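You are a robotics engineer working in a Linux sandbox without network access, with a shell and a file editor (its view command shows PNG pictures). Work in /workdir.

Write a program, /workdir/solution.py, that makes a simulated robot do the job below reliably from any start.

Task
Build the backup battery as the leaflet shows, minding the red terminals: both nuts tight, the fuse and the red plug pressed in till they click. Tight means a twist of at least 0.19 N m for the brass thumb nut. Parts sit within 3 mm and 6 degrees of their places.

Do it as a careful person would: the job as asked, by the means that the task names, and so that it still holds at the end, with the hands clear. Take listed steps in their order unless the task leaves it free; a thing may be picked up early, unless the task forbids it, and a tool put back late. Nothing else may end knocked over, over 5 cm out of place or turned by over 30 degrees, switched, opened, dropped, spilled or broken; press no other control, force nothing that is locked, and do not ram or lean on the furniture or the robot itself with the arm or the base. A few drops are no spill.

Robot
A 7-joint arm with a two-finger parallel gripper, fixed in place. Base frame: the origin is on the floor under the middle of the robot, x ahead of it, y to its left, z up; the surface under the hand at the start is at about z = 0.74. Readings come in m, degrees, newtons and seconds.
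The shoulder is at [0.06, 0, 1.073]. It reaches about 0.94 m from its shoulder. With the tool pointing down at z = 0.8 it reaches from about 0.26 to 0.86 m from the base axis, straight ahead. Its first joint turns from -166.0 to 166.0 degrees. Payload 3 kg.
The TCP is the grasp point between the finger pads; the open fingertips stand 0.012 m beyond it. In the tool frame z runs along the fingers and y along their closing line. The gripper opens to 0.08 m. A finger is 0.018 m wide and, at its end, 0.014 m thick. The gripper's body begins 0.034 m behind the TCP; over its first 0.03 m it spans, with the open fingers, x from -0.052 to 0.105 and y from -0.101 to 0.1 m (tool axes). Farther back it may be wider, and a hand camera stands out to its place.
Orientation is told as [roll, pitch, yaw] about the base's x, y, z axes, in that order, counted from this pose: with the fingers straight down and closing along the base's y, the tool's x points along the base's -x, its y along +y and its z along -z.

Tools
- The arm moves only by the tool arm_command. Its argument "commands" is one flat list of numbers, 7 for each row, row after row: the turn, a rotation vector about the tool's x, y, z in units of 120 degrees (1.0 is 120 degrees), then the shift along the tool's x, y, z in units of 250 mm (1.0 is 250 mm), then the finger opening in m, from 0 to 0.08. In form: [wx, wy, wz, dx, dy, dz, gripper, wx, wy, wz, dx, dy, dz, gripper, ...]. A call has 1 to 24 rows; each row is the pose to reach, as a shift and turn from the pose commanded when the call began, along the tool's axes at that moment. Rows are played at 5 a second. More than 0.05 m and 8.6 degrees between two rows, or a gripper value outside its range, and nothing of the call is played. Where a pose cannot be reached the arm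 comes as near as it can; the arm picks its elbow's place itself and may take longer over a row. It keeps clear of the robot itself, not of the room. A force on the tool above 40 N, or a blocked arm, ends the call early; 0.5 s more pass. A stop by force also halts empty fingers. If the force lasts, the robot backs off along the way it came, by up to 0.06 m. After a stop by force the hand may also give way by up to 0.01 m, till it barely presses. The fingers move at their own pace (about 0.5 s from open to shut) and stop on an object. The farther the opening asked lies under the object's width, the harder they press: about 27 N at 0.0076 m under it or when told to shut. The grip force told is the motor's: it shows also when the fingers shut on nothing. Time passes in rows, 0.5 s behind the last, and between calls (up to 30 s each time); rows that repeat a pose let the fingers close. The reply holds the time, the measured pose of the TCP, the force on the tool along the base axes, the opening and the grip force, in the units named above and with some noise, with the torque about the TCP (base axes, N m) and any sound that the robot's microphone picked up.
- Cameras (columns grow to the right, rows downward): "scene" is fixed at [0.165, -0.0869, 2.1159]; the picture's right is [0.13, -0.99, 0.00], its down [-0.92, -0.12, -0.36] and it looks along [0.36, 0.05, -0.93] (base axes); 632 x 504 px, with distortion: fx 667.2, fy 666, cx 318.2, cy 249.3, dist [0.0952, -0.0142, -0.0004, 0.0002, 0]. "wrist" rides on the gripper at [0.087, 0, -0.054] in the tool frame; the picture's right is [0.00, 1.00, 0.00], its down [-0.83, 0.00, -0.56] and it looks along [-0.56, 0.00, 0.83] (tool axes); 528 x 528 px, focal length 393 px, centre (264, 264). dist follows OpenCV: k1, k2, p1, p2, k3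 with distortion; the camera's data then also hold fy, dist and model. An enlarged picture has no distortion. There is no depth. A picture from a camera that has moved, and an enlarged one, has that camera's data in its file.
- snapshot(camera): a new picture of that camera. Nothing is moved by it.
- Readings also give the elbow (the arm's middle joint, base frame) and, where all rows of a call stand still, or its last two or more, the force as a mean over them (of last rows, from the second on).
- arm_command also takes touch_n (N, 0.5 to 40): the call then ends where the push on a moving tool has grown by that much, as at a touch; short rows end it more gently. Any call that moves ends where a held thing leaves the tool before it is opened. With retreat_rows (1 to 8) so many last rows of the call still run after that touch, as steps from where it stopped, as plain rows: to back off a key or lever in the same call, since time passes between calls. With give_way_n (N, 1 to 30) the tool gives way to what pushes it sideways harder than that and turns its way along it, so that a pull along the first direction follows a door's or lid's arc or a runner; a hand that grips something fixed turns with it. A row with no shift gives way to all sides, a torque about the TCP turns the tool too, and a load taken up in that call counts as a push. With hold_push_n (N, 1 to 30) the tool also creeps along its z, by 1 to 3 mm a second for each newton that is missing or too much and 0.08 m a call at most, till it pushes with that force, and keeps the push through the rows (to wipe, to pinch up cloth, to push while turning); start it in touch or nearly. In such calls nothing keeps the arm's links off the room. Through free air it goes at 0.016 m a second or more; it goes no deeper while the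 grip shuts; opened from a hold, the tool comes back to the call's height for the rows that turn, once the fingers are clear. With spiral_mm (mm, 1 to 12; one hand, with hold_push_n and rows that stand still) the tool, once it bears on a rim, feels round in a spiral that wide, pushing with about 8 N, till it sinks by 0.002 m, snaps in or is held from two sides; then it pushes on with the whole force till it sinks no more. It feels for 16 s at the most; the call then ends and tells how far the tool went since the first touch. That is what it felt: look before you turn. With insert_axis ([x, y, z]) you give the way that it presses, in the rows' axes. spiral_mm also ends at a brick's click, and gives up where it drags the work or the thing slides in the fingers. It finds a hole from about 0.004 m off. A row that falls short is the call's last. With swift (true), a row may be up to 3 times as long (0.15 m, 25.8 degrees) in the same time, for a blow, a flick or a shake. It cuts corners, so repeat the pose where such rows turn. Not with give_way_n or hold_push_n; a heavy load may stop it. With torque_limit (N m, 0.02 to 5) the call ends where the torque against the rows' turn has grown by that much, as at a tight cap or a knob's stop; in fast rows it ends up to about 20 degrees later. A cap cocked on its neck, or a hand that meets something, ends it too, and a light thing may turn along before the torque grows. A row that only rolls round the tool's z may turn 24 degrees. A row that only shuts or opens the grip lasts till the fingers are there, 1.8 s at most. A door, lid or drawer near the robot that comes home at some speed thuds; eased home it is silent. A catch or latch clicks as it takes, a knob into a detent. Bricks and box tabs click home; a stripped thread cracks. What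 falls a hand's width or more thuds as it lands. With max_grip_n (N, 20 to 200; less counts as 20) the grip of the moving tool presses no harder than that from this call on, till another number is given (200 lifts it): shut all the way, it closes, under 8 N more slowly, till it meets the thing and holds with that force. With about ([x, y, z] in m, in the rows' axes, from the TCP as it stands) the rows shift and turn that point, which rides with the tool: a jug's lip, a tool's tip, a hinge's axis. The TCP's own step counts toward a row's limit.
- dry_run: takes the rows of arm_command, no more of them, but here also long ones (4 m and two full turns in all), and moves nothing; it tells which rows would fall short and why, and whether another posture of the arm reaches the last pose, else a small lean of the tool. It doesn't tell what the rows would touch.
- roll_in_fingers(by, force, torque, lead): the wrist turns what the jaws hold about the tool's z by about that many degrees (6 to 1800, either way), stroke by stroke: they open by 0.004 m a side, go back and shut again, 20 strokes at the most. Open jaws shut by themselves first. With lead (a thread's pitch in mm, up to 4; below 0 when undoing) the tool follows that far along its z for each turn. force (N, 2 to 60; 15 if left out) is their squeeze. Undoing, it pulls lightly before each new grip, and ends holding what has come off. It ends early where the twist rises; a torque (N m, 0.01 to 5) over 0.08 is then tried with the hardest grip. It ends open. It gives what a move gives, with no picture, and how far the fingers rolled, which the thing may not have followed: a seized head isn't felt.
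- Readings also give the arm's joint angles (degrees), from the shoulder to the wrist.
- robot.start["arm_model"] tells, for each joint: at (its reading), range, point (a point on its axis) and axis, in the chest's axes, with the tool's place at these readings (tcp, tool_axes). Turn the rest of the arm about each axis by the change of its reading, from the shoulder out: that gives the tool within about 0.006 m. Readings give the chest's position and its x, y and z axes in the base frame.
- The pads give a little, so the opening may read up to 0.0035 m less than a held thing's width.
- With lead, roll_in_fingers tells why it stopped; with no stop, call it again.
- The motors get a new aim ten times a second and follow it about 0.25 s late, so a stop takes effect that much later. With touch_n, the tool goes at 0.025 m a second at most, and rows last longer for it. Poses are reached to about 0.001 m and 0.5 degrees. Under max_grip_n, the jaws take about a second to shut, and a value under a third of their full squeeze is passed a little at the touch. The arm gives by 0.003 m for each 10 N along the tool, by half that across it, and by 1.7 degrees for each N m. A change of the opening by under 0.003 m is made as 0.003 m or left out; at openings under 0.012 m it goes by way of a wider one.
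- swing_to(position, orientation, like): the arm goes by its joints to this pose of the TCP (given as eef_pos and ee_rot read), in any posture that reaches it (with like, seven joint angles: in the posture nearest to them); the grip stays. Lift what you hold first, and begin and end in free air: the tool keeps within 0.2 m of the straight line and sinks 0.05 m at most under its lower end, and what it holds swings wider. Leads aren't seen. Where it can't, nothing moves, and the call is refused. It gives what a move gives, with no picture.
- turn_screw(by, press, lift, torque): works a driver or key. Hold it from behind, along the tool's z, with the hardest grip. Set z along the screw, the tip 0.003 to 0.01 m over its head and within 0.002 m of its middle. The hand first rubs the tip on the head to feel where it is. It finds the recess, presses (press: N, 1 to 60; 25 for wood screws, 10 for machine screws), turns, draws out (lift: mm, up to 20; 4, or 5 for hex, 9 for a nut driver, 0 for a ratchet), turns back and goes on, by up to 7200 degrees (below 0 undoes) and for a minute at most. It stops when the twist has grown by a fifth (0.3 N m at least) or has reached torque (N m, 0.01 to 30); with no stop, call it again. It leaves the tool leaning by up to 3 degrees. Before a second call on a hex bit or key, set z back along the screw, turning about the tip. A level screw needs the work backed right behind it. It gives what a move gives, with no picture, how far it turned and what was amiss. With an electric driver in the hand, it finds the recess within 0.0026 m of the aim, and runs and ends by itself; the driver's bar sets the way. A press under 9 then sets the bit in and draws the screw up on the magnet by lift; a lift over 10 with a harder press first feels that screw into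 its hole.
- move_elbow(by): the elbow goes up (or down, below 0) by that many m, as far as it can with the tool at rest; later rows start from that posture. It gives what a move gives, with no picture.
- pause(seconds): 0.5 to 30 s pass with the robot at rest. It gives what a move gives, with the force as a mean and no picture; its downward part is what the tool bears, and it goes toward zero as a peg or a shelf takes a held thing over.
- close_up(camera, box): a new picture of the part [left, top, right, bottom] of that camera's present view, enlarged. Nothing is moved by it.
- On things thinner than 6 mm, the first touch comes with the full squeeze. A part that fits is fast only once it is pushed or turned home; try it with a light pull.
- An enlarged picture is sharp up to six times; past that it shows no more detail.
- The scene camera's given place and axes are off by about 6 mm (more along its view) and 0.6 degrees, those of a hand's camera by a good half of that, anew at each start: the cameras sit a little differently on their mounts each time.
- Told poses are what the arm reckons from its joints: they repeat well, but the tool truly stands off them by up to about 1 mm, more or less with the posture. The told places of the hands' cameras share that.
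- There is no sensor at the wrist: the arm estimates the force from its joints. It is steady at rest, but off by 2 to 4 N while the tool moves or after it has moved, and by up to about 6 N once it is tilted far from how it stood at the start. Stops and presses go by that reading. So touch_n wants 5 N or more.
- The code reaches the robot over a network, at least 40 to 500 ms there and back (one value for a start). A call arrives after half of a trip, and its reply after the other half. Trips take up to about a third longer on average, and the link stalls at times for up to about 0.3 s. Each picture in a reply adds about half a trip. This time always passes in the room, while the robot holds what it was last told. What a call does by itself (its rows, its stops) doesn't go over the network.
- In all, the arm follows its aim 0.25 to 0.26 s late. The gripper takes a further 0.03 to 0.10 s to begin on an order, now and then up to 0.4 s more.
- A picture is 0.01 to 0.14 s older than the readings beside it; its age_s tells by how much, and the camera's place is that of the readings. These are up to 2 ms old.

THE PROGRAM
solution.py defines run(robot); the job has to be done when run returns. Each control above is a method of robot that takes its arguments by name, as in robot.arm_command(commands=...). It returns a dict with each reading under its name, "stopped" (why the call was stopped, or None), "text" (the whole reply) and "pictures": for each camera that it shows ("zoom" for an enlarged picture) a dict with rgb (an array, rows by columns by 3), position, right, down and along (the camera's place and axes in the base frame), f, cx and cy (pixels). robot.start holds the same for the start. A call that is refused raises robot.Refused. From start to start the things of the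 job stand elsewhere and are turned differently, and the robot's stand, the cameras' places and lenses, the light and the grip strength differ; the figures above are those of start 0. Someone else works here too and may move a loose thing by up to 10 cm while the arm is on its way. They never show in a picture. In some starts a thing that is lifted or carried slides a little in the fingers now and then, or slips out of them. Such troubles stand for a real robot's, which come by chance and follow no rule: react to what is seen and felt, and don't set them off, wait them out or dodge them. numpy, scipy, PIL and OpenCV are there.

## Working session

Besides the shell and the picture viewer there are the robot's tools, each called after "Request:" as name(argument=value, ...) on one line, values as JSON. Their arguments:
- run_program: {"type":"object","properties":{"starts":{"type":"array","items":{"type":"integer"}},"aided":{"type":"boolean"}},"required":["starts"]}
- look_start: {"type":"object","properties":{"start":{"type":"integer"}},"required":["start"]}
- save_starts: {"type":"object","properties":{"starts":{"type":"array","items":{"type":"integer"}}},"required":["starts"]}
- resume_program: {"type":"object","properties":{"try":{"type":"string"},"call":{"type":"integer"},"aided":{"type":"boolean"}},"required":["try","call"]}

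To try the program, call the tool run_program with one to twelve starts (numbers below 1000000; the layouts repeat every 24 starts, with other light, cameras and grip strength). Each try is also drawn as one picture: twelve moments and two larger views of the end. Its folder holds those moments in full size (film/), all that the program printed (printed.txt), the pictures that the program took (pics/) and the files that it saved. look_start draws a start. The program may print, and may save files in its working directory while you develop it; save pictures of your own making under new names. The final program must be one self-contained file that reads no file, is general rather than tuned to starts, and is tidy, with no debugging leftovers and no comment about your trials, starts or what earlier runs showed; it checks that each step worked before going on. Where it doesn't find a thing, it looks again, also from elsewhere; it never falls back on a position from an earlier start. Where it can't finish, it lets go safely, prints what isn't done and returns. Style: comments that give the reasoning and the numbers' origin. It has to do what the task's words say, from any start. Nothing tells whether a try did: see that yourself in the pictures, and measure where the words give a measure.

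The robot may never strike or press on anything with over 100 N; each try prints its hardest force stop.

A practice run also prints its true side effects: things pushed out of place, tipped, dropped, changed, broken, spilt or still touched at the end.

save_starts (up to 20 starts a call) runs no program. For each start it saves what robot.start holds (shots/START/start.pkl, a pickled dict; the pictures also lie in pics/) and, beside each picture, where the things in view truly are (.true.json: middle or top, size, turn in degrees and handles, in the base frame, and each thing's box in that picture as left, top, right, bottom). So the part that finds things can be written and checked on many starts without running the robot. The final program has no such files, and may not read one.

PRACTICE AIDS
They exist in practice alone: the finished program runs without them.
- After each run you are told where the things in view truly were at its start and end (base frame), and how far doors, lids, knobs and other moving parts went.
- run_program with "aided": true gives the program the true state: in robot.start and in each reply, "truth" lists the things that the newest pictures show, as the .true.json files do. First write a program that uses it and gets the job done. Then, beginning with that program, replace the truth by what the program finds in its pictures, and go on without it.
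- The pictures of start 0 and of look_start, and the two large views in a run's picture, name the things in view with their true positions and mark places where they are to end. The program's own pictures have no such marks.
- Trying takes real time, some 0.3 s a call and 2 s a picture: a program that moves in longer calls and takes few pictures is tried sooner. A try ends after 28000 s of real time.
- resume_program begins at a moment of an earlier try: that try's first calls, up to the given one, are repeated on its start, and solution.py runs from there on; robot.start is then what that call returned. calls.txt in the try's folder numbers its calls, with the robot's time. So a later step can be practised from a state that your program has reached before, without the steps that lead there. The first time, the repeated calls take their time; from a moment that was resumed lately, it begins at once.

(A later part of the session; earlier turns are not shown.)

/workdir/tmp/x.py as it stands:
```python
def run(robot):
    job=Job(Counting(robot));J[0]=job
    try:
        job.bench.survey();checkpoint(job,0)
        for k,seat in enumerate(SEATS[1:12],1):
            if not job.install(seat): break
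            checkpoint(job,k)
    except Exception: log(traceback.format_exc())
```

View /workdir/tmp/a.png

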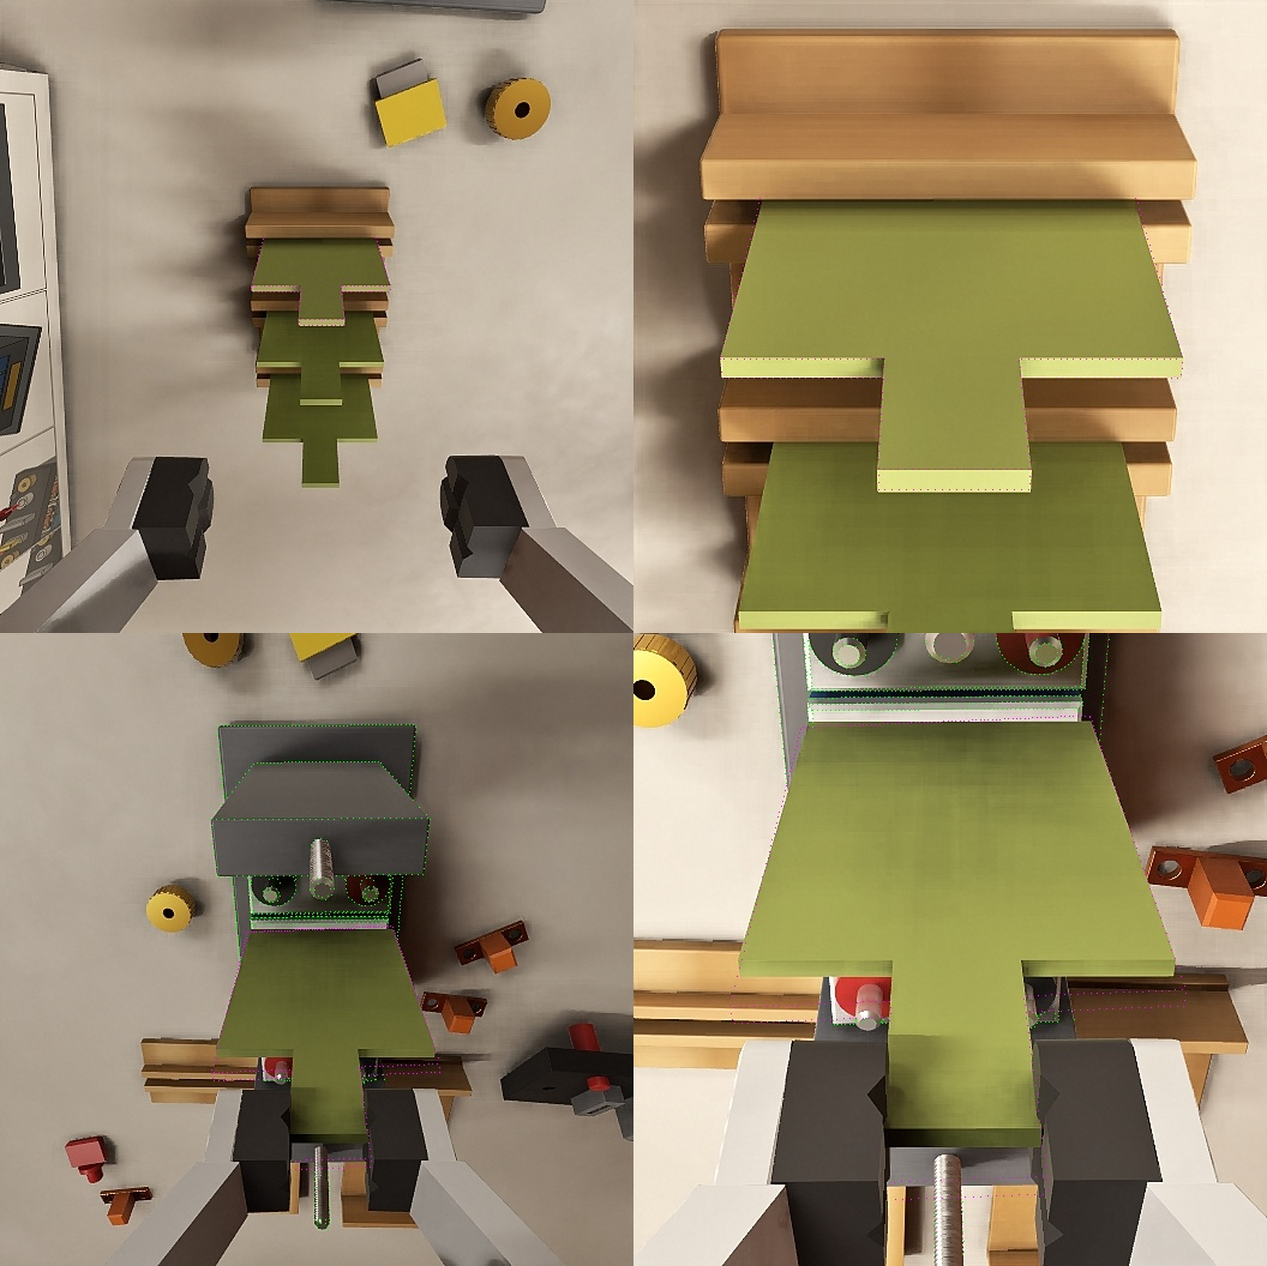

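```bash
cd /workdir && wc -l src/*.py exp/*.py tmp/x.py && ls runs
```

```text
   97 src/a_geom.py
   77 src/b_kin.py
   25 src/c0_colours.py
  197 src/c1_shape.py
   62 src/c2_parts.py
  208 src/d_view.py
  157 src/e_search.py
  108 src/f_hand.py
   75 src/g_arm.py
  290 src/h_bench.py
  143 src/i_plan.py
  140 src/j_job.py
   39 exp/base0.py
   32 exp/base1.py
   16 exp/dev.py
   53 exp/devrun.py
   42 exp/dims.py
   22 exp/fitcol.py
   55 exp/fitdims.py
   26 exp/hooks.py
   25 exp/label.py
    6 exp/load.py
   22 exp/ortho.py
    8 tmp/x.py
 1925 total
002_start0
003_start0
004_start0
005_start0
006_start0
006_start1
006_start27
006_start31
006_start35
006_start4
006_start6
006_start8
007_start0
008_start0
009_start0
010_start0
010_start3
011_start0
```

```bash
cd /workdir && cat src/a_geom.py src/b_kin.py src/c0_colours.py src/c1_shape.py
```

```text
import itertools
from functools import cached_property

import cv2
import numpy as np
from scipy import ndimage
from scipy.spatial import ConvexHull
from scipy.spatial.transform import Rotation

MM = 0.001
TABLE = 0.74
UP = np.array([0.0, 0.0, 1.0])
DOWN = np.diag([-1.0, 1.0, -1.0])  # the tool's axes at roll = pitch = yaw = 0


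# ---------------------------------------------------------------- poses

def unit(v):
    v = np.asarray(v, float)
    return v / np.maximum(np.linalg.norm(v, axis=-1, keepdims=True), 1e-12)


def turn(rotvec):
    return Rotation.from_rotvec(rotvec).as_matrix()


def rx(deg):
    return turn([np.radians(deg), 0, 0])


def ry(deg):
    return turn([0, np.radians(deg), 0])


def rz(deg):
    return turn([0, 0, np.radians(deg)])


def tipping(a, b):
    """The shortest turn that takes direction a to direction b."""
    return Rotation.align_vectors([b], [a])[0].as_matrix()


def pose(R=np.eye(3), p=(0, 0, 0)):
    """A 4 x 4 pose, or a stack of them."""
    T = np.zeros(np.broadcast_shapes(np.shape(R)[:-2], np.shape(p)[:-1]) + (4, 4))
    T[..., :3, :3], T[..., :3, 3], T[..., 3, 3] = R, p, 1
    return T


def shift(x=0.0, y=0.0, z=0.0):
    return pose(p=(x, y, z))


def nudge(x):
    """The pose for a turn x[:3] (rad) and a shift x[3:] (m)."""
    return pose(turn(x[:3]), x[3:6])


inv = np.linalg.inv


def apply(T, points):
    return np.asarray(points, float) @ T[:3, :3].T + T[:3, 3]


def rotvec_of(R):
    return Rotation.from_matrix(R).as_rotvec()


def angle_between(a, b):
    return float(np.degrees(np.arccos(np.clip(unit(a) @ unit(b), -1, 1))))


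def gap(A, B):
    """Distance (m) and angle (degrees) between two poses."""
    return (float(np.linalg.norm(A[:3, 3] - B[:3, 3])),
            float(np.degrees(np.linalg.norm(rotvec_of(A[:3, :3].T @ B[:3, :3])))))


def between(A, B, s):
    w = rotvec_of(A[:3, :3].T @ B[:3, :3])
    return pose(A[:3, :3] @ turn(w * s), A[:3, 3] + (B[:3, 3] - A[:3, 3]) * s)


def heading(v):
    return float(np.degrees(np.arctan2(v[1], v[0])))


def wrap(deg):
    return (deg + 180.0) % 360.0 - 180.0


def upright(T):
    """The pose with its tilt taken out."""
    return pose(rz(heading(T[:3, 0])), T[:3, 3])


# ---------------------------------------------------------------- arm kinematics

class Kinematics:
    """The arm as robot.start["arm_model"] gives it; works on batches of postures (degrees)."""

    def __init__(self, start):
        model = start["arm_model"]
        chest = pose(np.array(start["chest axes"], float).T, start["chest position"])
        self.at = np.array(model["at"], float)
        self.lo, self.hi = np.array(model["range"], float).T
        self.points = apply(chest, model["point"])
        self.axes = unit(np.array(model["axis"], float) @ chest[:3, :3].T)
        axes = Rotation.from_matrix(np.array(model["tool_axes"], float).T).as_matrix()
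        self.tool = chest @ pose(axes, model["tcp"])
        self.cross = np.array([np.cross(np.eye(3), a) for a in self.axes])

    def forward(self, q):
        """Tool poses, and each joint's point and axis."""
        q = np.radians(np.atleast_2d(q) - self.at)
        n = len(q)
        R, t = np.tile(np.eye(3), (n, 1, 1)), np.zeros((n, 3))
        points, axes = np.empty((n, 7, 3)), np.empty((n, 7, 3))
        for j in range(7):
            points[:, j] = R @ self.points[j] + t
            axes[:, j] = R @ self.axes[j]
            K, a = self.cross[j], q[:, j, None, None]
            R = R @ (np.eye(3) + np.sin(a) * K + (1 - np.cos(a)) * (K @ K))
            t = points[:, j] - R @ self.points[j]
        T = np.tile(np.eye(4), (n, 1, 1))
        T[:, :3, :3] = R @ self.tool[:3, :3]
        T[:, :3, 3] = R @ self.tool[:3, 3] + t
        return T, points, axes

    def solve(self, goals, seeds, steps=40, margin=6.0, relax=0.0):
        """Damped least squares from the seeds. relax draws the spare freedom to an upright elbow
        and away from the joints' ends. Returns the postures and which of them reach."""
        goals = np.asarray(goals).reshape(-1, 4, 4)
        q = np.array(np.broadcast_to(seeds, (len(goals), 7)), float)
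        lo, hi = self.lo + margin, self.hi - margin
        for k in range(steps + 1):
            T, points, axes = self.forward(q)
            dp = goals[:, :3, 3] - T[:, :3, 3]
            dw = Rotation.from_matrix(goals[:, :3, :3] @ T[:, :3, :3].transpose(0, 2, 1)).as_rotvec()
            if k == steps:
                break
            error = np.concatenate([dp, 0.3 * dw], 1)
            error *= np.minimum(1, 0.15 / (np.linalg.norm(error, axis=1, keepdims=True) + 1e-9))
            J = np.concatenate([np.cross(axes, T[:, None, :3, 3] - points), 0.3 * axes], 2).transpose(0, 2, 1)
            wish = np.zeros_like(q)
            if relax and k < steps - 6:
                wish = np.clip(lo + 25 - q, 0, None) - np.clip(q - hi + 25, 0, None)
                wish[:, 2] -= 0.3 * q[:, 2]
                wish = np.radians(wish) * relax
            rest = error - (J @ wish[..., None])[..., 0]
            Jt = J.transpose(0, 2, 1)
            step = wish + (Jt @ np.linalg.solve(J @ Jt + 2e-4 * np.eye(6), rest[..., None]))[..., 0]
            q = np.clip(q + np.degrees(step), lo, hi)
        return q, (np.linalg.norm(dp, axis=1) < 0.001) & (np.linalg.norm(dw, axis=1) < 0.006)

    def postures(self, goals):
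        """An elbow-up posture for each goal, tried from both ends of the last joint's range."""
        goals = np.asarray(goals).reshape(-1, 4, 4)
        wrists = goals[:, :3, 3] - 0.2 * goals[:, :3, 2]
        seeds = np.tile([0.0, 15, 0, 110, 0, 60, 0], (len(goals), 1))
        seeds[:, 0] = np.degrees(np.arctan2(wrists[:, 1], wrists[:, 0] - self.points[0, 0]))
        seeds[:, 6] = -45
        T = self.forward(seeds)[0]
        local = T[:, :3, :3].transpose(0, 2, 1) @ goals[:, :3, :3]
        roll = np.degrees(np.arctan2(local[:, 1, 0] - local[:, 0, 1], local[:, 0, 0] + local[:, 1, 1]))
        seeds[:, 6] = np.clip(-45 + roll, self.lo[6] + 10, self.hi[6] - 10)
        return self.solve(goals, seeds, relax=0.3)

    def room(self, q):
        """Degrees left to the nearest joint end."""
        return np.minimum(q - self.lo, self.hi - q).min(-1)


# ---------------------------------------------------------------- colours
# Each surface as a heavy-tailed cloud in (log red/green, log blue/green, log brightness), with the
# table top as white. Per surface: its share of a picture, then the cloud's middle, spreads and
# correlations, measured on pictures of the parts in light and shade.

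SURFACES = {
    "table": (0.6, (0.00, 0.00, 0.04), (0.018, 0.020, 0.102), (-0.22, -0.31, 0.35)),
    "shadow": (0.12, (0.04, -0.04, -0.25), (0.026, 0.024, 0.139), (-0.36, -0.36, 0.16)),
    "floor": (0.05, (0.39, -0.13, -0.29), (0.076, 0.054, 0.199), (-0.83, -0.68, 0.72)),
    "wood": (0.06, (0.22, -0.39, -0.18), (0.066, 0.072, 0.330), (-0.74, -0.74, 0.51)),
    "grey": (0.04, (-0.01, 0.04, -0.75), (0.030, 0.031, 0.386), (-0.43, -0.37, 0.26)),
    "black": (0.02, (0.06, 0.00, -1.46), (0.044, 0.037, 0.280), (-0.30, -0.49, 0.30)),
    "blue": (0.02, (-0.34, 0.33, -0.33), (0.115, 0.072, 0.237), (-0.91, -0.23, 0.17)),
    "green": (0.01, (-0.06, -0.63, -0.71), (0.049, 0.100, 0.302), (0.10, -0.33, 0.62)),
    "white": (0.005, (-0.01, 0.04, 0.03), (0.019, 0.018, 0.127), (-0.17, -0.45, 0.29)),
    "silver": (0.005, (-0.01, 0.04, -0.45), (0.023, 0.021, 0.306), (-0.30, -0.35, 0.36)),
    "steel": (0.005, (0.07, -0.02, -0.42), (0.057, 0.036, 0.305), (-0.69, -0.40, 0.50)),
    "red": (0.004, (1.01, -0.05, -0.08), (0.265, 0.050, 0.224), (-0.81, -0.51, 0.56)),
    "yellow": (0.004, (0.09, -1.05, 0.10), (0.031, 0.085, 0.117), (0.22, -0.58, -0.34)),
    "orange": (0.003, (0.59, -0.64, -0.04), (0.094, 0.167, 0.207), (-0.57, -0.62, -0.09)),
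    "copper": (0.003, (0.56, -0.40, -0.59), (0.308, 0.219, 0.475), (-0.88, -0.36, 0.12)),
    "brass": (0.003, (0.35, -0.89, -0.52), (0.109, 0.129, 0.353), (-0.44, -0.77, 0.17)),
}
SURFACE_NUMBER = {name: k for k, name in enumerate(SURFACES)}

# ---------------------------------------------------------------- shapes

def spiral(count):
    """So many directions, spread evenly."""
    z, a = 1 - (2 * np.arange(count) + 1) / count, np.arange(count) * np.pi * (3 - 5 ** 0.5)
    return np.stack([np.sqrt(1 - z * z) * np.cos(a), np.sqrt(1 - z * z) * np.sin(a), z], 1)


DIRECTIONS = spiral(200)


class Solid:
    """A convex piece: rings of corners (mm, anticlockwise) stacked along z."""

    def __init__(self, rings, colour):
        self.rings, self.colour = np.array(rings, float), colour
        levels, k = self.rings.shape[:2]
        self.corners = self.rings.reshape(-1, 3) * MM
        at = np.arange(levels * k).reshape(levels, k)
        self.faces = [[at[l, i], at[l, (i + 1) % k], at[l + 1, (i + 1) % k], at[l + 1, i]]
                      for l in range(levels - 1) for i in range(k)] + [list(at[0, ::-1]), list(at[-1])]
        polygons = [self.corners[f] for f in self.faces]
        self.normals = unit([np.cross(p, np.roll(p, -1, 0)).sum(0) for p in polygons])
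        self.offsets = np.array([n @ p[0] for n, p in zip(self.normals, polygons)])
        owner = {(a, b): n for n, f in enumerate(self.faces) for a, b in zip(f, f[1:] + f[:1])}
        self.edges = np.array([(a, b, n, owner[b, a]) for (a, b), n in owner.items() if a < b])

    def moved(self, T):
        return Solid(apply(T, self.rings * MM) / MM, self.colour)

    def boxes(self):
        """Boxes that fill it, each as its middle and three half edges: one, or four for a round piece."""
        z = unit(self.rings[-1].mean(0) - self.rings[0].mean(0))
        x = unit(self.rings[0, 1] - self.rings[0, 0])
        axes = np.array([x, np.cross(z, x), z])
        low, high = (self.corners @ axes.T).min(0), (self.corners @ axes.T).max(0)
        middle, half = (low + high) / 2 @ axes, (high - low) / 2
        if self.rings.shape[1] == 4 or half[0] < 4 * MM:
            return [np.vstack([middle, axes * half[:, None]])]
        return [np.vstack([middle, rz(a) @ axes * (half * (0.96, 0.4, 1))[:, None]]) for a in (0, 45, 90, 135)]


def rectangle(x0, x1, y0, y1, z):
    return [(x0, y0, z), (x1, y0, z), (x1, y1, z), (x0, y1, z)]


def circle(x, y, r, z):
    a = np.linspace(0, 2 * np.pi, 24, endpoint=False)
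    r = r * 1.006  # a 24-gon this much wider has the circle's mean radius
    return np.stack([x + r * np.cos(a), y + r * np.sin(a), np.full(24, float(z))], 1)


def chamfered(z0, z1, foot, top):
    """(height, inset) of the rings of a piece with chamfers at its foot and top."""
    return [(z0, foot)] * bool(foot) + [(z0 + foot, 0), (z1 - top, 0)] + [(z1, top)] * bool(top)


def block(colour, x, y, width, depth, z0, z1, foot=0, top=0):
    return Solid([rectangle(x - width / 2 + c, x + width / 2 - c, y - depth / 2 + c, y + depth / 2 - c, z)
                  for z, c in chamfered(z0, z1, foot, top)], colour)


def peg(colour, x, y, diameter, z0, z1, foot=0, top=0):
    return Solid([circle(x, y, diameter / 2 - c, z) for z, c in chamfered(z0, z1, foot, top)], colour)


def hole(x, y, diameter, z, facing=1):
    return circle(x, y, diameter / 2, z), (0, 0, facing)


def slot(x, y, width, depth, z):
    return rectangle(x - width / 2, x + width / 2, y - depth / 2, y + depth / 2, z), (0, 0, 1)


class Shape:
    """A rigid thing: convex solids, and the rims of holes drawn on their faces."""

    def __init__(self, solids, rims=()):
        self.solids = solids
        self.normals = np.concatenate([s.normals for s in solids])
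        self.offsets = np.concatenate([s.offsets for s in solids])
        self.first = np.cumsum([0] + [len(s.normals) for s in solids[:-1]])
        self.colours = np.array([s.colour for s in solids])
        self.corners = np.concatenate([s.corners for s in solids])
        low, high = self.corners.min(0), self.corners.max(0)
        self.centre, self.size = (low + high) / 2, high - low
        self.radius = float(np.linalg.norm(self.corners - self.centre, axis=1).max())
        ends = [s.corners[s.edges[:, :2]] for s in solids]
        sides = [s.normals[s.edges[:, 2:]] for s in solids]
        self.n_solid_edges = sum(len(e) for e in ends)
        for ring, normal in rims:
            ring = np.array(ring, float) * MM
            ends.append(np.stack([ring, np.roll(ring, -1, 0)], 1))
            sides.append(np.tile(np.array(normal, float), (len(ring), 2, 1)))
        self.ends, self.sides = np.concatenate(ends), np.concatenate(sides)
        self.creased = (self.sides[:, 0] * self.sides[:, 1]).sum(1) < 0.93  # over 21 degrees
        self.creased[self.n_solid_edges:] = True
        self.boxes = np.concatenate([s.boxes() for s in solids])
        self.hull = ConvexHull(self.corners)
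        self.tips = self.corners[self.hull.vertices] - self.centre

    @cached_property
    def rests(self):
        """The turns that lay the shape on each of the large faces of its hull."""
        normals, offsets = self.hull.equations[:, :3], self.hull.equations[:, 3]
        exits = (DIRECTIONS @ normals.T / -(offsets + normals @ self.centre)).argmax(1)
        _, face, count = np.unique(normals[exits].round(3) + 0.0, axis=0, return_index=True, return_counts=True)
        return np.array([tipping(n, -UP) for n in normals[exits[face[count >= 3]]]])

    @cached_property
    def patches(self):
        """Some 300 surface points, their colours, and the area that each shows to the DIRECTIONS."""
        fans = [np.array([s.corners[[f[0], f[i], f[i + 1]]] for f in s.faces for i in range(1, len(f) - 1)])
                for s in self.solids]
        spans = [np.cross(t[:, 1] - t[:, 0], t[:, 2] - t[:, 0]) / 2 for t in fans]
        totals = np.array([np.linalg.norm(s, axis=1).sum() for s in spans])
        counts = np.ceil(360 * totals ** 0.7 / (totals ** 0.7).sum()).astype(int)  # small solids get extra
        points, normals = [], []
        for t, span, total, n in zip(fans, spans, totals, counts):
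            k = np.searchsorted(np.cumsum(np.linalg.norm(span, axis=1)), (np.arange(n) + 0.5) / n * total)
            u, v = np.sqrt((np.arange(n) + 0.5) * 0.755 % 1)[:, None], ((np.arange(n) + 0.5) * 0.57 % 1)[:, None]
            points.append(t[k, 0] * (1 - u) + t[k, 1] * u * (1 - v) + t[k, 2] * u * v)
            normals.append(unit(span[k]))
        points, normals = np.concatenate(points), np.concatenate(normals)
        shown = np.clip(DIRECTIONS @ normals.T, 0, None) * np.repeat(totals / counts, counts)
        for d, row in zip(DIRECTIONS, shown):
            live = row > 0
            row[live] *= np.isinf(self.cast((points + 0.05 * MM * normals)[live], np.tile(d, (live.sum(), 1)))[0])
        keep = shown.any(0)
        return points[keep], np.repeat(self.colours, counts)[keep], shown[:, keep]

    def cast(self, origins, rays):
        """Where each ray first enters the shape (inf if never), with the solid and the face."""
        toward = rays @ self.normals.T
        toward = np.where(np.abs(toward) < 1e-12, 1e-12, toward)
        t = (self.offsets - np.atleast_2d(origins) @ self.normals.T) / toward
        entries = np.where(toward < 0, t, -np.inf)
        enter = np.maximum.reduceat(entries, self.first, axis=1)
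        leave = np.minimum.reduceat(np.where(toward > 0, t, np.inf), self.first, axis=1)
        enter = np.where((enter < leave) & (leave > 0), enter, np.inf)
        depth = enter.min(1)
        return depth, enter.argmin(1), (entries == depth[:, None]).argmax(1)

    def visible_edges(self, eye, spacing):
        """Points, about spacing apart, on the edges that show from the eye: their edges' numbers
        and their shares of the way along."""
        facing = ((eye - self.ends[:, :1]) * self.sides).sum(2) > 0
        live = np.nonzero(np.where(self.creased, facing.any(1), facing[:, 0] != facing[:, 1]))[0]
        along = self.ends[live, 1] - self.ends[live, 0]
        length = np.linalg.norm(np.cross(along, unit(self.ends[live, 0] - eye)), axis=1)
        total = np.cumsum(length)
        marks = np.arange(spacing / 2, total[-1], spacing)
        k = np.searchsorted(total, marks)
        edge, share = live[k], 1 - (total[k] - marks) / length[k]
        points = self.edge_points(edge, share)
        # Rays just to each side tell whether the edge is hidden, or a mere seam in one face.
        rays, distance = unit(points - eye), np.linalg.norm(points - eye, axis=1)
        aside = unit(np.cross(along[k], rays)) * 0.1 * MM
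        (d1, s1, f1), (d2, s2, f2) = (self.cast(eye, unit(points + a - eye)) for a in (aside, -aside))
        seam = (np.isfinite(d1 + d2) & (self.colours[s1] == self.colours[s2]) & (edge < self.n_solid_edges)
                & ((self.normals[f1] * self.normals[f2]).sum(1) > 0.999) & (np.maximum(d1, d2) < distance + MM))
        keep = (np.minimum(d1, d2) > distance - 1.2 * MM) & ~seam
        return edge[keep], share[keep]

    def edge_points(self, edge, share):
        return self.ends[edge, 0] + (self.ends[edge, 1] - self.ends[edge, 0]) * share[:, None]



class Thing:
    """A shape at a pose."""

    def __init__(self, name, shape, T):
        self.name, self.shape, self.T = name, shape, T
        self.views = []  # those taken of it since it last moved

    @property
    def middle(self):
        return apply(self.T, self.shape.centre)

    @property
    def lift(self):
        """The height of its lowest point over the table."""
        return float(self.corners[:, 2].min()) - TABLE

    @property
    def corners(self):
        return apply(self.T, self.shape.tips + self.shape.centre)

    def at(self, T):
        return Thing(self.name, self.shape, T)


def joined(things, T):
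    """The things as one shape, in the axes of T."""
    return Shape([solid.moved(inv(T) @ thing.T) for thing in things for solid in thing.shape.solids])
```

```bash
cd /workdir && cat src/c2_parts.py src/d_view.py
```

```text
# ---------------------------------------------------------------- the parts
# Sizes in mm, measured on enlarged pictures from several sides. Each part has its origin at the
# middle of its foot and stands as in the finished battery: x runs along the frame, to the right
# as the leaflet shows it, and y to the back, away from the label.

PITCH = 30.6  # from cell to cell: 27 of cell, 2.6 of divider and 1 of play
STUD_X = 68.8
POST_Y = 18
FLOOR, RIB_TOP, PILLAR_TOP, STUD_TOP = 8.5, 22, 128.8, 163
DISC_TOP, POST_TOP = 91, 101  # on a cell
LID_TOP, FUSE_SEAT, PLUG_SEAT, SOCKET_X = 16, 28, 30, 36  # on the lid
BLADE, PIN = 10.2, 12  # what the fuse and the plug sink in by
SIDES = (-1, 1)

SHAPES = {
    "frame": Shape(
        [block("grey", 0, 0, 189.6, 99.6, 0, FLOOR), block("yellow", 0, -32.4, 80.5, 0.1, 12.6, 36.3)]
        + [block("grey", s * STUD_X, 0, 17.6, 64.6, FLOOR, PILLAR_TOP) for s in SIDES]
        + [peg("steel", s * STUD_X, 0, 5.8, PILLAR_TOP, STUD_TOP, top=1) for s in SIDES]
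        + [block("grey", 0, s * 30.45, 120, 3.7, FLOOR, 42.5) for s in SIDES]
        + [block("grey", k * PITCH, 0, 2.2, 57.2, FLOOR, RIB_TOP) for k in (-1, 0, 1)]),
    "cell": Shape(
        [block("blue", 0, 0, 27, 56, 0, 84), block("white", 0, 0, 27, 56, 84, 88, top=1),
         peg("red", 0, POST_Y, 17, 88, DISC_TOP), peg("black", 0, -POST_Y, 17, 88, DISC_TOP)]
        + [peg("steel", 0, s * POST_Y, 6, DISC_TOP, POST_TOP, top=1) for s in SIDES]),
    "divider": Shape([block("green", 0, 0, 2.6, 55, 0, 75), block("green", 0, 0, 2.6, 16, 75, 100)]),
    "link": Shape(
        [block("copper", 0, 0, 44.6, 14, 0, 3.9), block("orange", 0, 0, 14, 14, 3.9, 26, top=1.5)],
        [hole(s * PITCH / 2, 0, 8, z, facing) for s in SIDES for z, facing in ((3.9, 1), (0, -1))]),
    "lid": Shape(
        [block("black", 0, 0, 171.8, 69.9, 0, LID_TOP), block("silver", 0, 0, 12, 48, LID_TOP, 42, top=2),
         block("silver", -SOCKET_X, 0, 14, 36, LID_TOP, FUSE_SEAT), peg("steel", SOCKET_X, 0, 22, LID_TOP, PLUG_SEAT)]
        + [peg(colour, s * 50, 26, 12, LID_TOP, 21.6) for s, colour in zip(SIDES, ("red", "black"))]
        + [peg(colour, s * 1.5 * PITCH, POST_Y, 16, -24, 0) for s, colour in zip(SIDES, ("red", "black"))],
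        [hole(s * STUD_X, 0, 7.7, LID_TOP) for s in SIDES]
        + [slot(-SOCKET_X, 0, 4.2, 23.3, FUSE_SEAT), hole(SOCKET_X, 0, 14, PLUG_SEAT)]),
    "nut": Shape([peg("brass", 0, 0, 25, 4, 17), peg("brass", 0, 0, 14, 0, 4)], [hole(0, 0, 6.6, 17)]),
    "fuse": Shape([block("yellow", 0, 0, 9, 29, BLADE, 32.1, top=1),
                   block("steel", 0, 0, 2.7, 22, 0, BLADE, foot=0.9)]),
    "plug": Shape([block("red", 0, 0, 7, 30, 15.8, 37.6, foot=1.4, top=1.4), peg("red", 0, 0, 20, PIN, 15.8),
                   peg("red", 0, 0, 11.8, 0, PIN, foot=1.15)]),
    # The wooden aids: a holder for fuse and plug, the dividers' rack, a rail and a stand.
    "holder": Shape([block("wood", 0, 0, 90, 44, 0, 16)], [slot(-24, 0, 6.1, 25, 16), slot(24, 0, 13.7, 13.7, 16)]),
    "rack": Shape([block("wood", 0, 0, 120, 72, 0, 6)]
                  + [block("wood", 40 * k + 5 * s, 0, 6, 72, 6, 30) for k in (-1, 0, 1) for s in SIDES]),
    "rail": Shape([block("wood", 0, 0, 120, 60, 0, 6)] + [block("wood", 0, 7 * s, 120, 6, 6, 14) for s in SIDES]),
    "stand": Shape([block("wood", 0, 0, 170, 80, 0, 6)] + [block("wood", 79 * s, 0, 6, 80, 6, 31.6) for s in SIDES]),
}

RACK_SLOTS = [shift(40 * MM * k, 0, 6 * MM) for k in (-1, 0, 1)]

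# The ways that things may lie: the frame and the aids are never upset; a part lies on one of
# the large faces of its hull, or stands.
STANDING = np.eye(3)[None]
RESTS = dict.fromkeys(("frame", "holder", "rack", "rail", "stand"), STANDING)
RESTS.update({name: np.concatenate([STANDING, shape.rests]) for name, shape in SHAPES.items() if name not in RESTS})
RESTS["nut"] = np.array([np.eye(3), rx(180), rx(90)])

# The turns that leave a part looking and fitting the same.
TWINS = {name: [pose(rz(a)) for a in range(0, 360, step)] for name, step in dict(
    cell=360, lid=360, divider=180, link=180, fuse=180, plug=180, nut=45).items()}


# ---------------------------------------------------------------- pictures

class Optics:
    """What all pictures of the hand camera share."""

    def __init__(self):
        self.mount = np.eye(4)  # the camera's true pose in the axes of its told one
        self.white = None  # the colour of the table top


class View:
    """One picture of the hand camera. cover is what rode with the hand: the fingers and their load."""

    CELL = 2  # colours are judged on squares of this many pixels

    def __init__(self, picture, optics, cover=()):
        self.rgb, self.optics, self.cover = picture["rgb"], optics, list(cover)
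        self.size = np.array(self.rgb.shape[1::-1])
        axes = np.array([picture["right"], picture["down"], picture["along"]], float).T
        self.told = pose(Rotation.from_matrix(axes).as_matrix(), picture["position"])
        self.f, self.middle = float(picture["f"]), np.array([picture["cx"], picture["cy"]], float)
        self.depth = self.claim = None

    @property
    def camera(self):
        return self.told @ self.optics.mount

    @property
    def eye(self):
        return self.camera[:3, 3]

    def pixels(self, local):
        """Points in the camera's axes -> pixels; a pixel's middle is at its number + 0.5."""
        return local[..., :2] / np.maximum(local[..., 2:], 1e-3) * self.f + self.middle

    def project(self, points):
        return self.pixels(apply(inv(self.camera), points))

    def rays(self, uv):
        """Rays through pixels, in the base frame, scaled to unit depth."""
        xy = (np.asarray(uv, float) - self.middle) / self.f
        return np.concatenate([xy, np.ones_like(xy[..., :1])], -1) @ self.camera[:3, :3].T

    def inside(self, uv, border=0.0):
        return ((uv >= border) & (uv < self.size - border)).all(-1)

    @cached_property
    def likeness(self):
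        """For each of the SURFACES, how much likelier each square is under it than at large: -1 to 1."""
        light = cv2.resize(self.rgb.astype(np.float32), tuple(self.size // self.CELL),
                           interpolation=cv2.INTER_AREA) / self.optics.white
        q = np.log(light + 0.05)
        x = np.stack([q[..., 0] - q[..., 1], q[..., 2] - q[..., 1], q.max(-1)], -1)
        densities = []
        for _, middle, spread, (uv, ul, vl) in SURFACES.values():
            root = np.linalg.cholesky(np.outer(spread, spread) * [[1, uv, ul], [uv, 1, vl], [ul, vl, 1]])
            densities.append((1 + (((x - middle) @ inv(root).T) ** 2).sum(-1) / 3) ** -3 / np.prod(np.diag(root)))
        mixture = np.tensordot([s[0] for s in SURFACES.values()], densities, 1)
        return (np.clip(np.log(densities / mixture), -2, 2) / 2).astype(np.float32)

    def paint(self, things):
        """Note where the known things stand in the picture, and how well they explain it there."""
        self.depth = np.full(self.likeness.shape[1:], np.inf, np.float32)
        self.claim = np.zeros_like(self.depth)
        for thing in self.cover + list(things):
            self.add(thing)

    def add(self, thing):
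        eye = apply(inv(thing.T), self.eye)
        for solid in thing.shape.solids:
            uv = self.project(apply(thing.T, solid.corners)) / self.CELL
            (u0, v0), (u1, v1) = np.clip([uv.min(0), uv.max(0) + 1], 0, self.depth.shape[::-1]).astype(int)
            if u1 > u0 and v1 > v0:
                grid = (np.stack(np.meshgrid(np.arange(u0, u1), np.arange(v0, v1)), -1) + 0.5) * self.CELL
                toward = self.rays(grid) @ (thing.T[:3, :3] @ solid.normals.T) + 1e-12
                t = (solid.offsets - solid.normals @ eye) / toward
                enter, leave = np.where(toward < 0, t, 0).max(-1), np.where(toward > 0, t, np.inf).min(-1)
                area = np.s_[v0:v1, u0:u1]
                front = (enter < leave) & (enter < self.depth[area])
                self.depth[area][front] = enter[front]
                self.claim[area][front] = self.likeness[SURFACE_NUMBER[solid.colour]][area][front].clip(0)

    def lookup(self, local):
        """For points in the camera's axes: their squares' numbers, and which are in plain sight."""
        uv = self.pixels(local) / self.CELL
        rows, columns = self.depth.shape
        u, v = uv[..., 0], uv[..., 1]
        inside = (u >= 0) & (u < columns) & (v >= 0) & (v < rows)
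        square = np.where(inside, v.astype(int) * columns + u.astype(int), 0)
        return square, inside & (local[..., 2] < self.depth.ravel()[square] + 3 * MM)

    @cached_property
    def smooth(self):
        # The root evens out the contrast between dark and bright parts.
        return cv2.GaussianBlur(np.sqrt((self.rgb.astype(np.float32) + 4) / 255), (0, 0), 0.8)

    def steps(self, uv, normal, reach, count=4):
        """The strongest colour steps on short lines through uv: their offsets (px) and strengths."""
        offsets = np.arange(-reach - 2, reach + 3.0)
        line = uv[:, None] + offsets[:, None] * normal[:, None] - 0.5
        profile = 0
        for aside in (-2, 0, 2):
            at = (line + aside * normal[:, None, ::-1] * (1, -1)).astype(np.float32)
            profile = profile + cv2.remap(self.smooth, at[..., 0], at[..., 1], cv2.INTER_LINEAR,
                                          borderMode=cv2.BORDER_REPLICATE) / 3
        slope = np.linalg.norm(profile[:, 2:] - profile[:, :-2], axis=2)
        before, here, after = slope[:, :-2], slope[:, 1:-1], slope[:, 2:]
        peak = np.where((here > before) & (here >= after), here, 0)
        place = offsets[2:-2] + 0.5 * (before - after) / np.minimum(before - 2 * here + after, -1e-6)
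        best = np.argsort(-peak, axis=1)[:, :count]
        return np.take_along_axis(place, best, 1), np.take_along_axis(peak, best, 1)


# ---------------------------------------------------------------- fitting edges

def hidden(points, eye, others):
    """Which points lie behind one of the other things."""
    result = np.zeros(len(points), bool)
    rays, distance = unit(points - eye), np.linalg.norm(points - eye, axis=1)
    for other in others:
        near = (np.linalg.norm(np.cross(rays, other.middle - eye), axis=1) < other.shape.radius) & ~result
        if near.any():
            depth = other.shape.cast(apply(inv(other.T), eye), rays[near] @ other.T[:3, :3])[0]
            result[near] = depth < distance[near] - MM
    return result


class Outline:
    """The edges of a thing that one view should show, and the steps found within reach (m) of them."""

    FAINT = 0.02  # a step this small is about three times the pictures' grain

    def __init__(self, thing, view, reach, others, count=400):
        shape, T, self.view = thing.shape, thing.T, view
        self.scale = np.linalg.norm(thing.middle - view.eye) / view.f  # m per pixel
        self.points = np.zeros((0, 3))
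        if not view.inside(view.project(thing.middle), -shape.radius / self.scale):
            return
        edge, share = shape.visible_edges(apply(inv(T), view.eye), max(3 * self.scale, 20 * shape.radius / count))
        world = apply(T, shape.edge_points(edge, share))
        keep = view.inside(view.project(world), 4)
        keep[keep] = ~hidden(world[keep], view.eye, view.cover + [o for o in others if o is not thing])
        if keep.sum() < 5:
            return
        self.edge, self.share = edge[keep], share[keep]
        self.points, self.uv = shape.edge_points(self.edge, self.share), view.project(world[keep])
        along = unit(shape.ends[self.edge, 1] - shape.ends[self.edge, 0])
        self.normal = unit(view.project(apply(T, self.points + along * 0.1 * MM)) - self.uv)[:, ::-1] * (1, -1)
        self.found, strength = view.steps(self.uv, self.normal, int(np.clip(reach / self.scale, 3, 60)))
        strength = np.where(strength > 0.15 * strength[:, :1], strength, 0)
        self.strength = strength ** 2 / (strength ** 2 + (2 * self.FAINT) ** 2) * (strength > self.FAINT)

    def moved(self, local):
        """How far (m) the edges have gone along their lines, with the thing at local in the camera's axes."""
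        return ((self.view.pixels(apply(local, self.points)) - self.uv) * self.normal).sum(1) * self.scale

    def match(self, moved, spread):
        """The way (m) from each edge to its likeliest step, and the belief in that."""
        spread = max(spread, 0.7 * self.scale)
        way = self.found * self.scale - moved[:, None]
        belief = self.strength / (1 + (way / spread) ** 2 / 2) ** 2
        best = belief.argmax(1)[:, None]
        return np.take_along_axis(way, best, 1)[:, 0], np.take_along_axis(belief, best, 1)[:, 0]


# How far a fit may plausibly move a thing: turns (degrees), then shifts (mm).
ANYHOW = (15, 15, 15, 10, 10, 10)
ON_TABLE = (0.01, 0.01, 15, 10, 10, 0.01)
MOUNT_SLACK = (0.5, 0.5, 0.5, 4, 4, 4)  # as the camera's data are said to be off


def adjust(things, views, others, spreads, slack, axes=np.eye(3), calibrate=False):
    """Move the things till their edges lie on those in the views, from coarse spreads (mm) to fine.
    slack counts along the axes. With calibrate the camera's mount is fitted too.
    Returns for each thing the share of its edges that were found."""
    optics = views[0].optics
    slack = np.reshape([MOUNT_SLACK if calibrate else (1e-6,) * 6] + [slack] * len(things), (-1, 2, 3))
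    stiffness = (slack * [[np.pi / 180], [MM]]).ravel() ** -2.0
    x = np.zeros(len(stiffness))
    mount = optics.mount
    pivots = [pose(axes, thing.middle) for thing in things]
    rest = [inv(pivot) @ thing.T for pivot, thing in zip(pivots, things)]
    probes = [nudge(e) for e in np.eye(6) * 1e-5]
    for spread in np.array(spreads) * MM:
        terms = []
        for (i, thing), view in itertools.product(enumerate(things), views):
            outline = Outline(thing, view, 3 * spread, others)
            if len(outline.points):
                C, A = inv(view.camera), pivots[i] @ nudge(x[6 * i + 6:6 * i + 12])
                J = [outline.moved(inv(p) @ C @ thing.T) for p in probes]
                J += [outline.moved(C @ A @ p @ rest[i]) for p in probes]
                # Neighbouring edge points err alike, so one view counts as 30 points at most.
                weight = min(1, 30 / len(outline.points)) / ((0.2 * MM) ** 2 + (0.6 * outline.scale) ** 2)
                terms.append((i, outline, np.array(J).T / 1e-5, np.r_[0:6, 6 * i + 6:6 * i + 12], weight))
        for _ in range(4):
            H, b, beliefs = np.diag(stiffness), -stiffness * x, [[np.zeros(10)] for _ in things]
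            for i, outline, J, columns, weight in terms:
                way, belief = outline.match(outline.moved(inv(outline.view.camera) @ things[i].T), spread)
                H[np.ix_(columns, columns)] += weight * J.T @ (J * belief[:, None])
                b[columns] += weight * J.T @ (belief * way)
                beliefs[i].append(belief)
            x += np.linalg.solve(H, b)
            optics.mount = mount @ nudge(x[:6]) if calibrate else mount
            for i, thing in enumerate(things):
                thing.T = pivots[i] @ nudge(x[6 * i + 6:6 * i + 12]) @ rest[i]
    return [float(np.concatenate(b).mean()) for b in beliefs]
```

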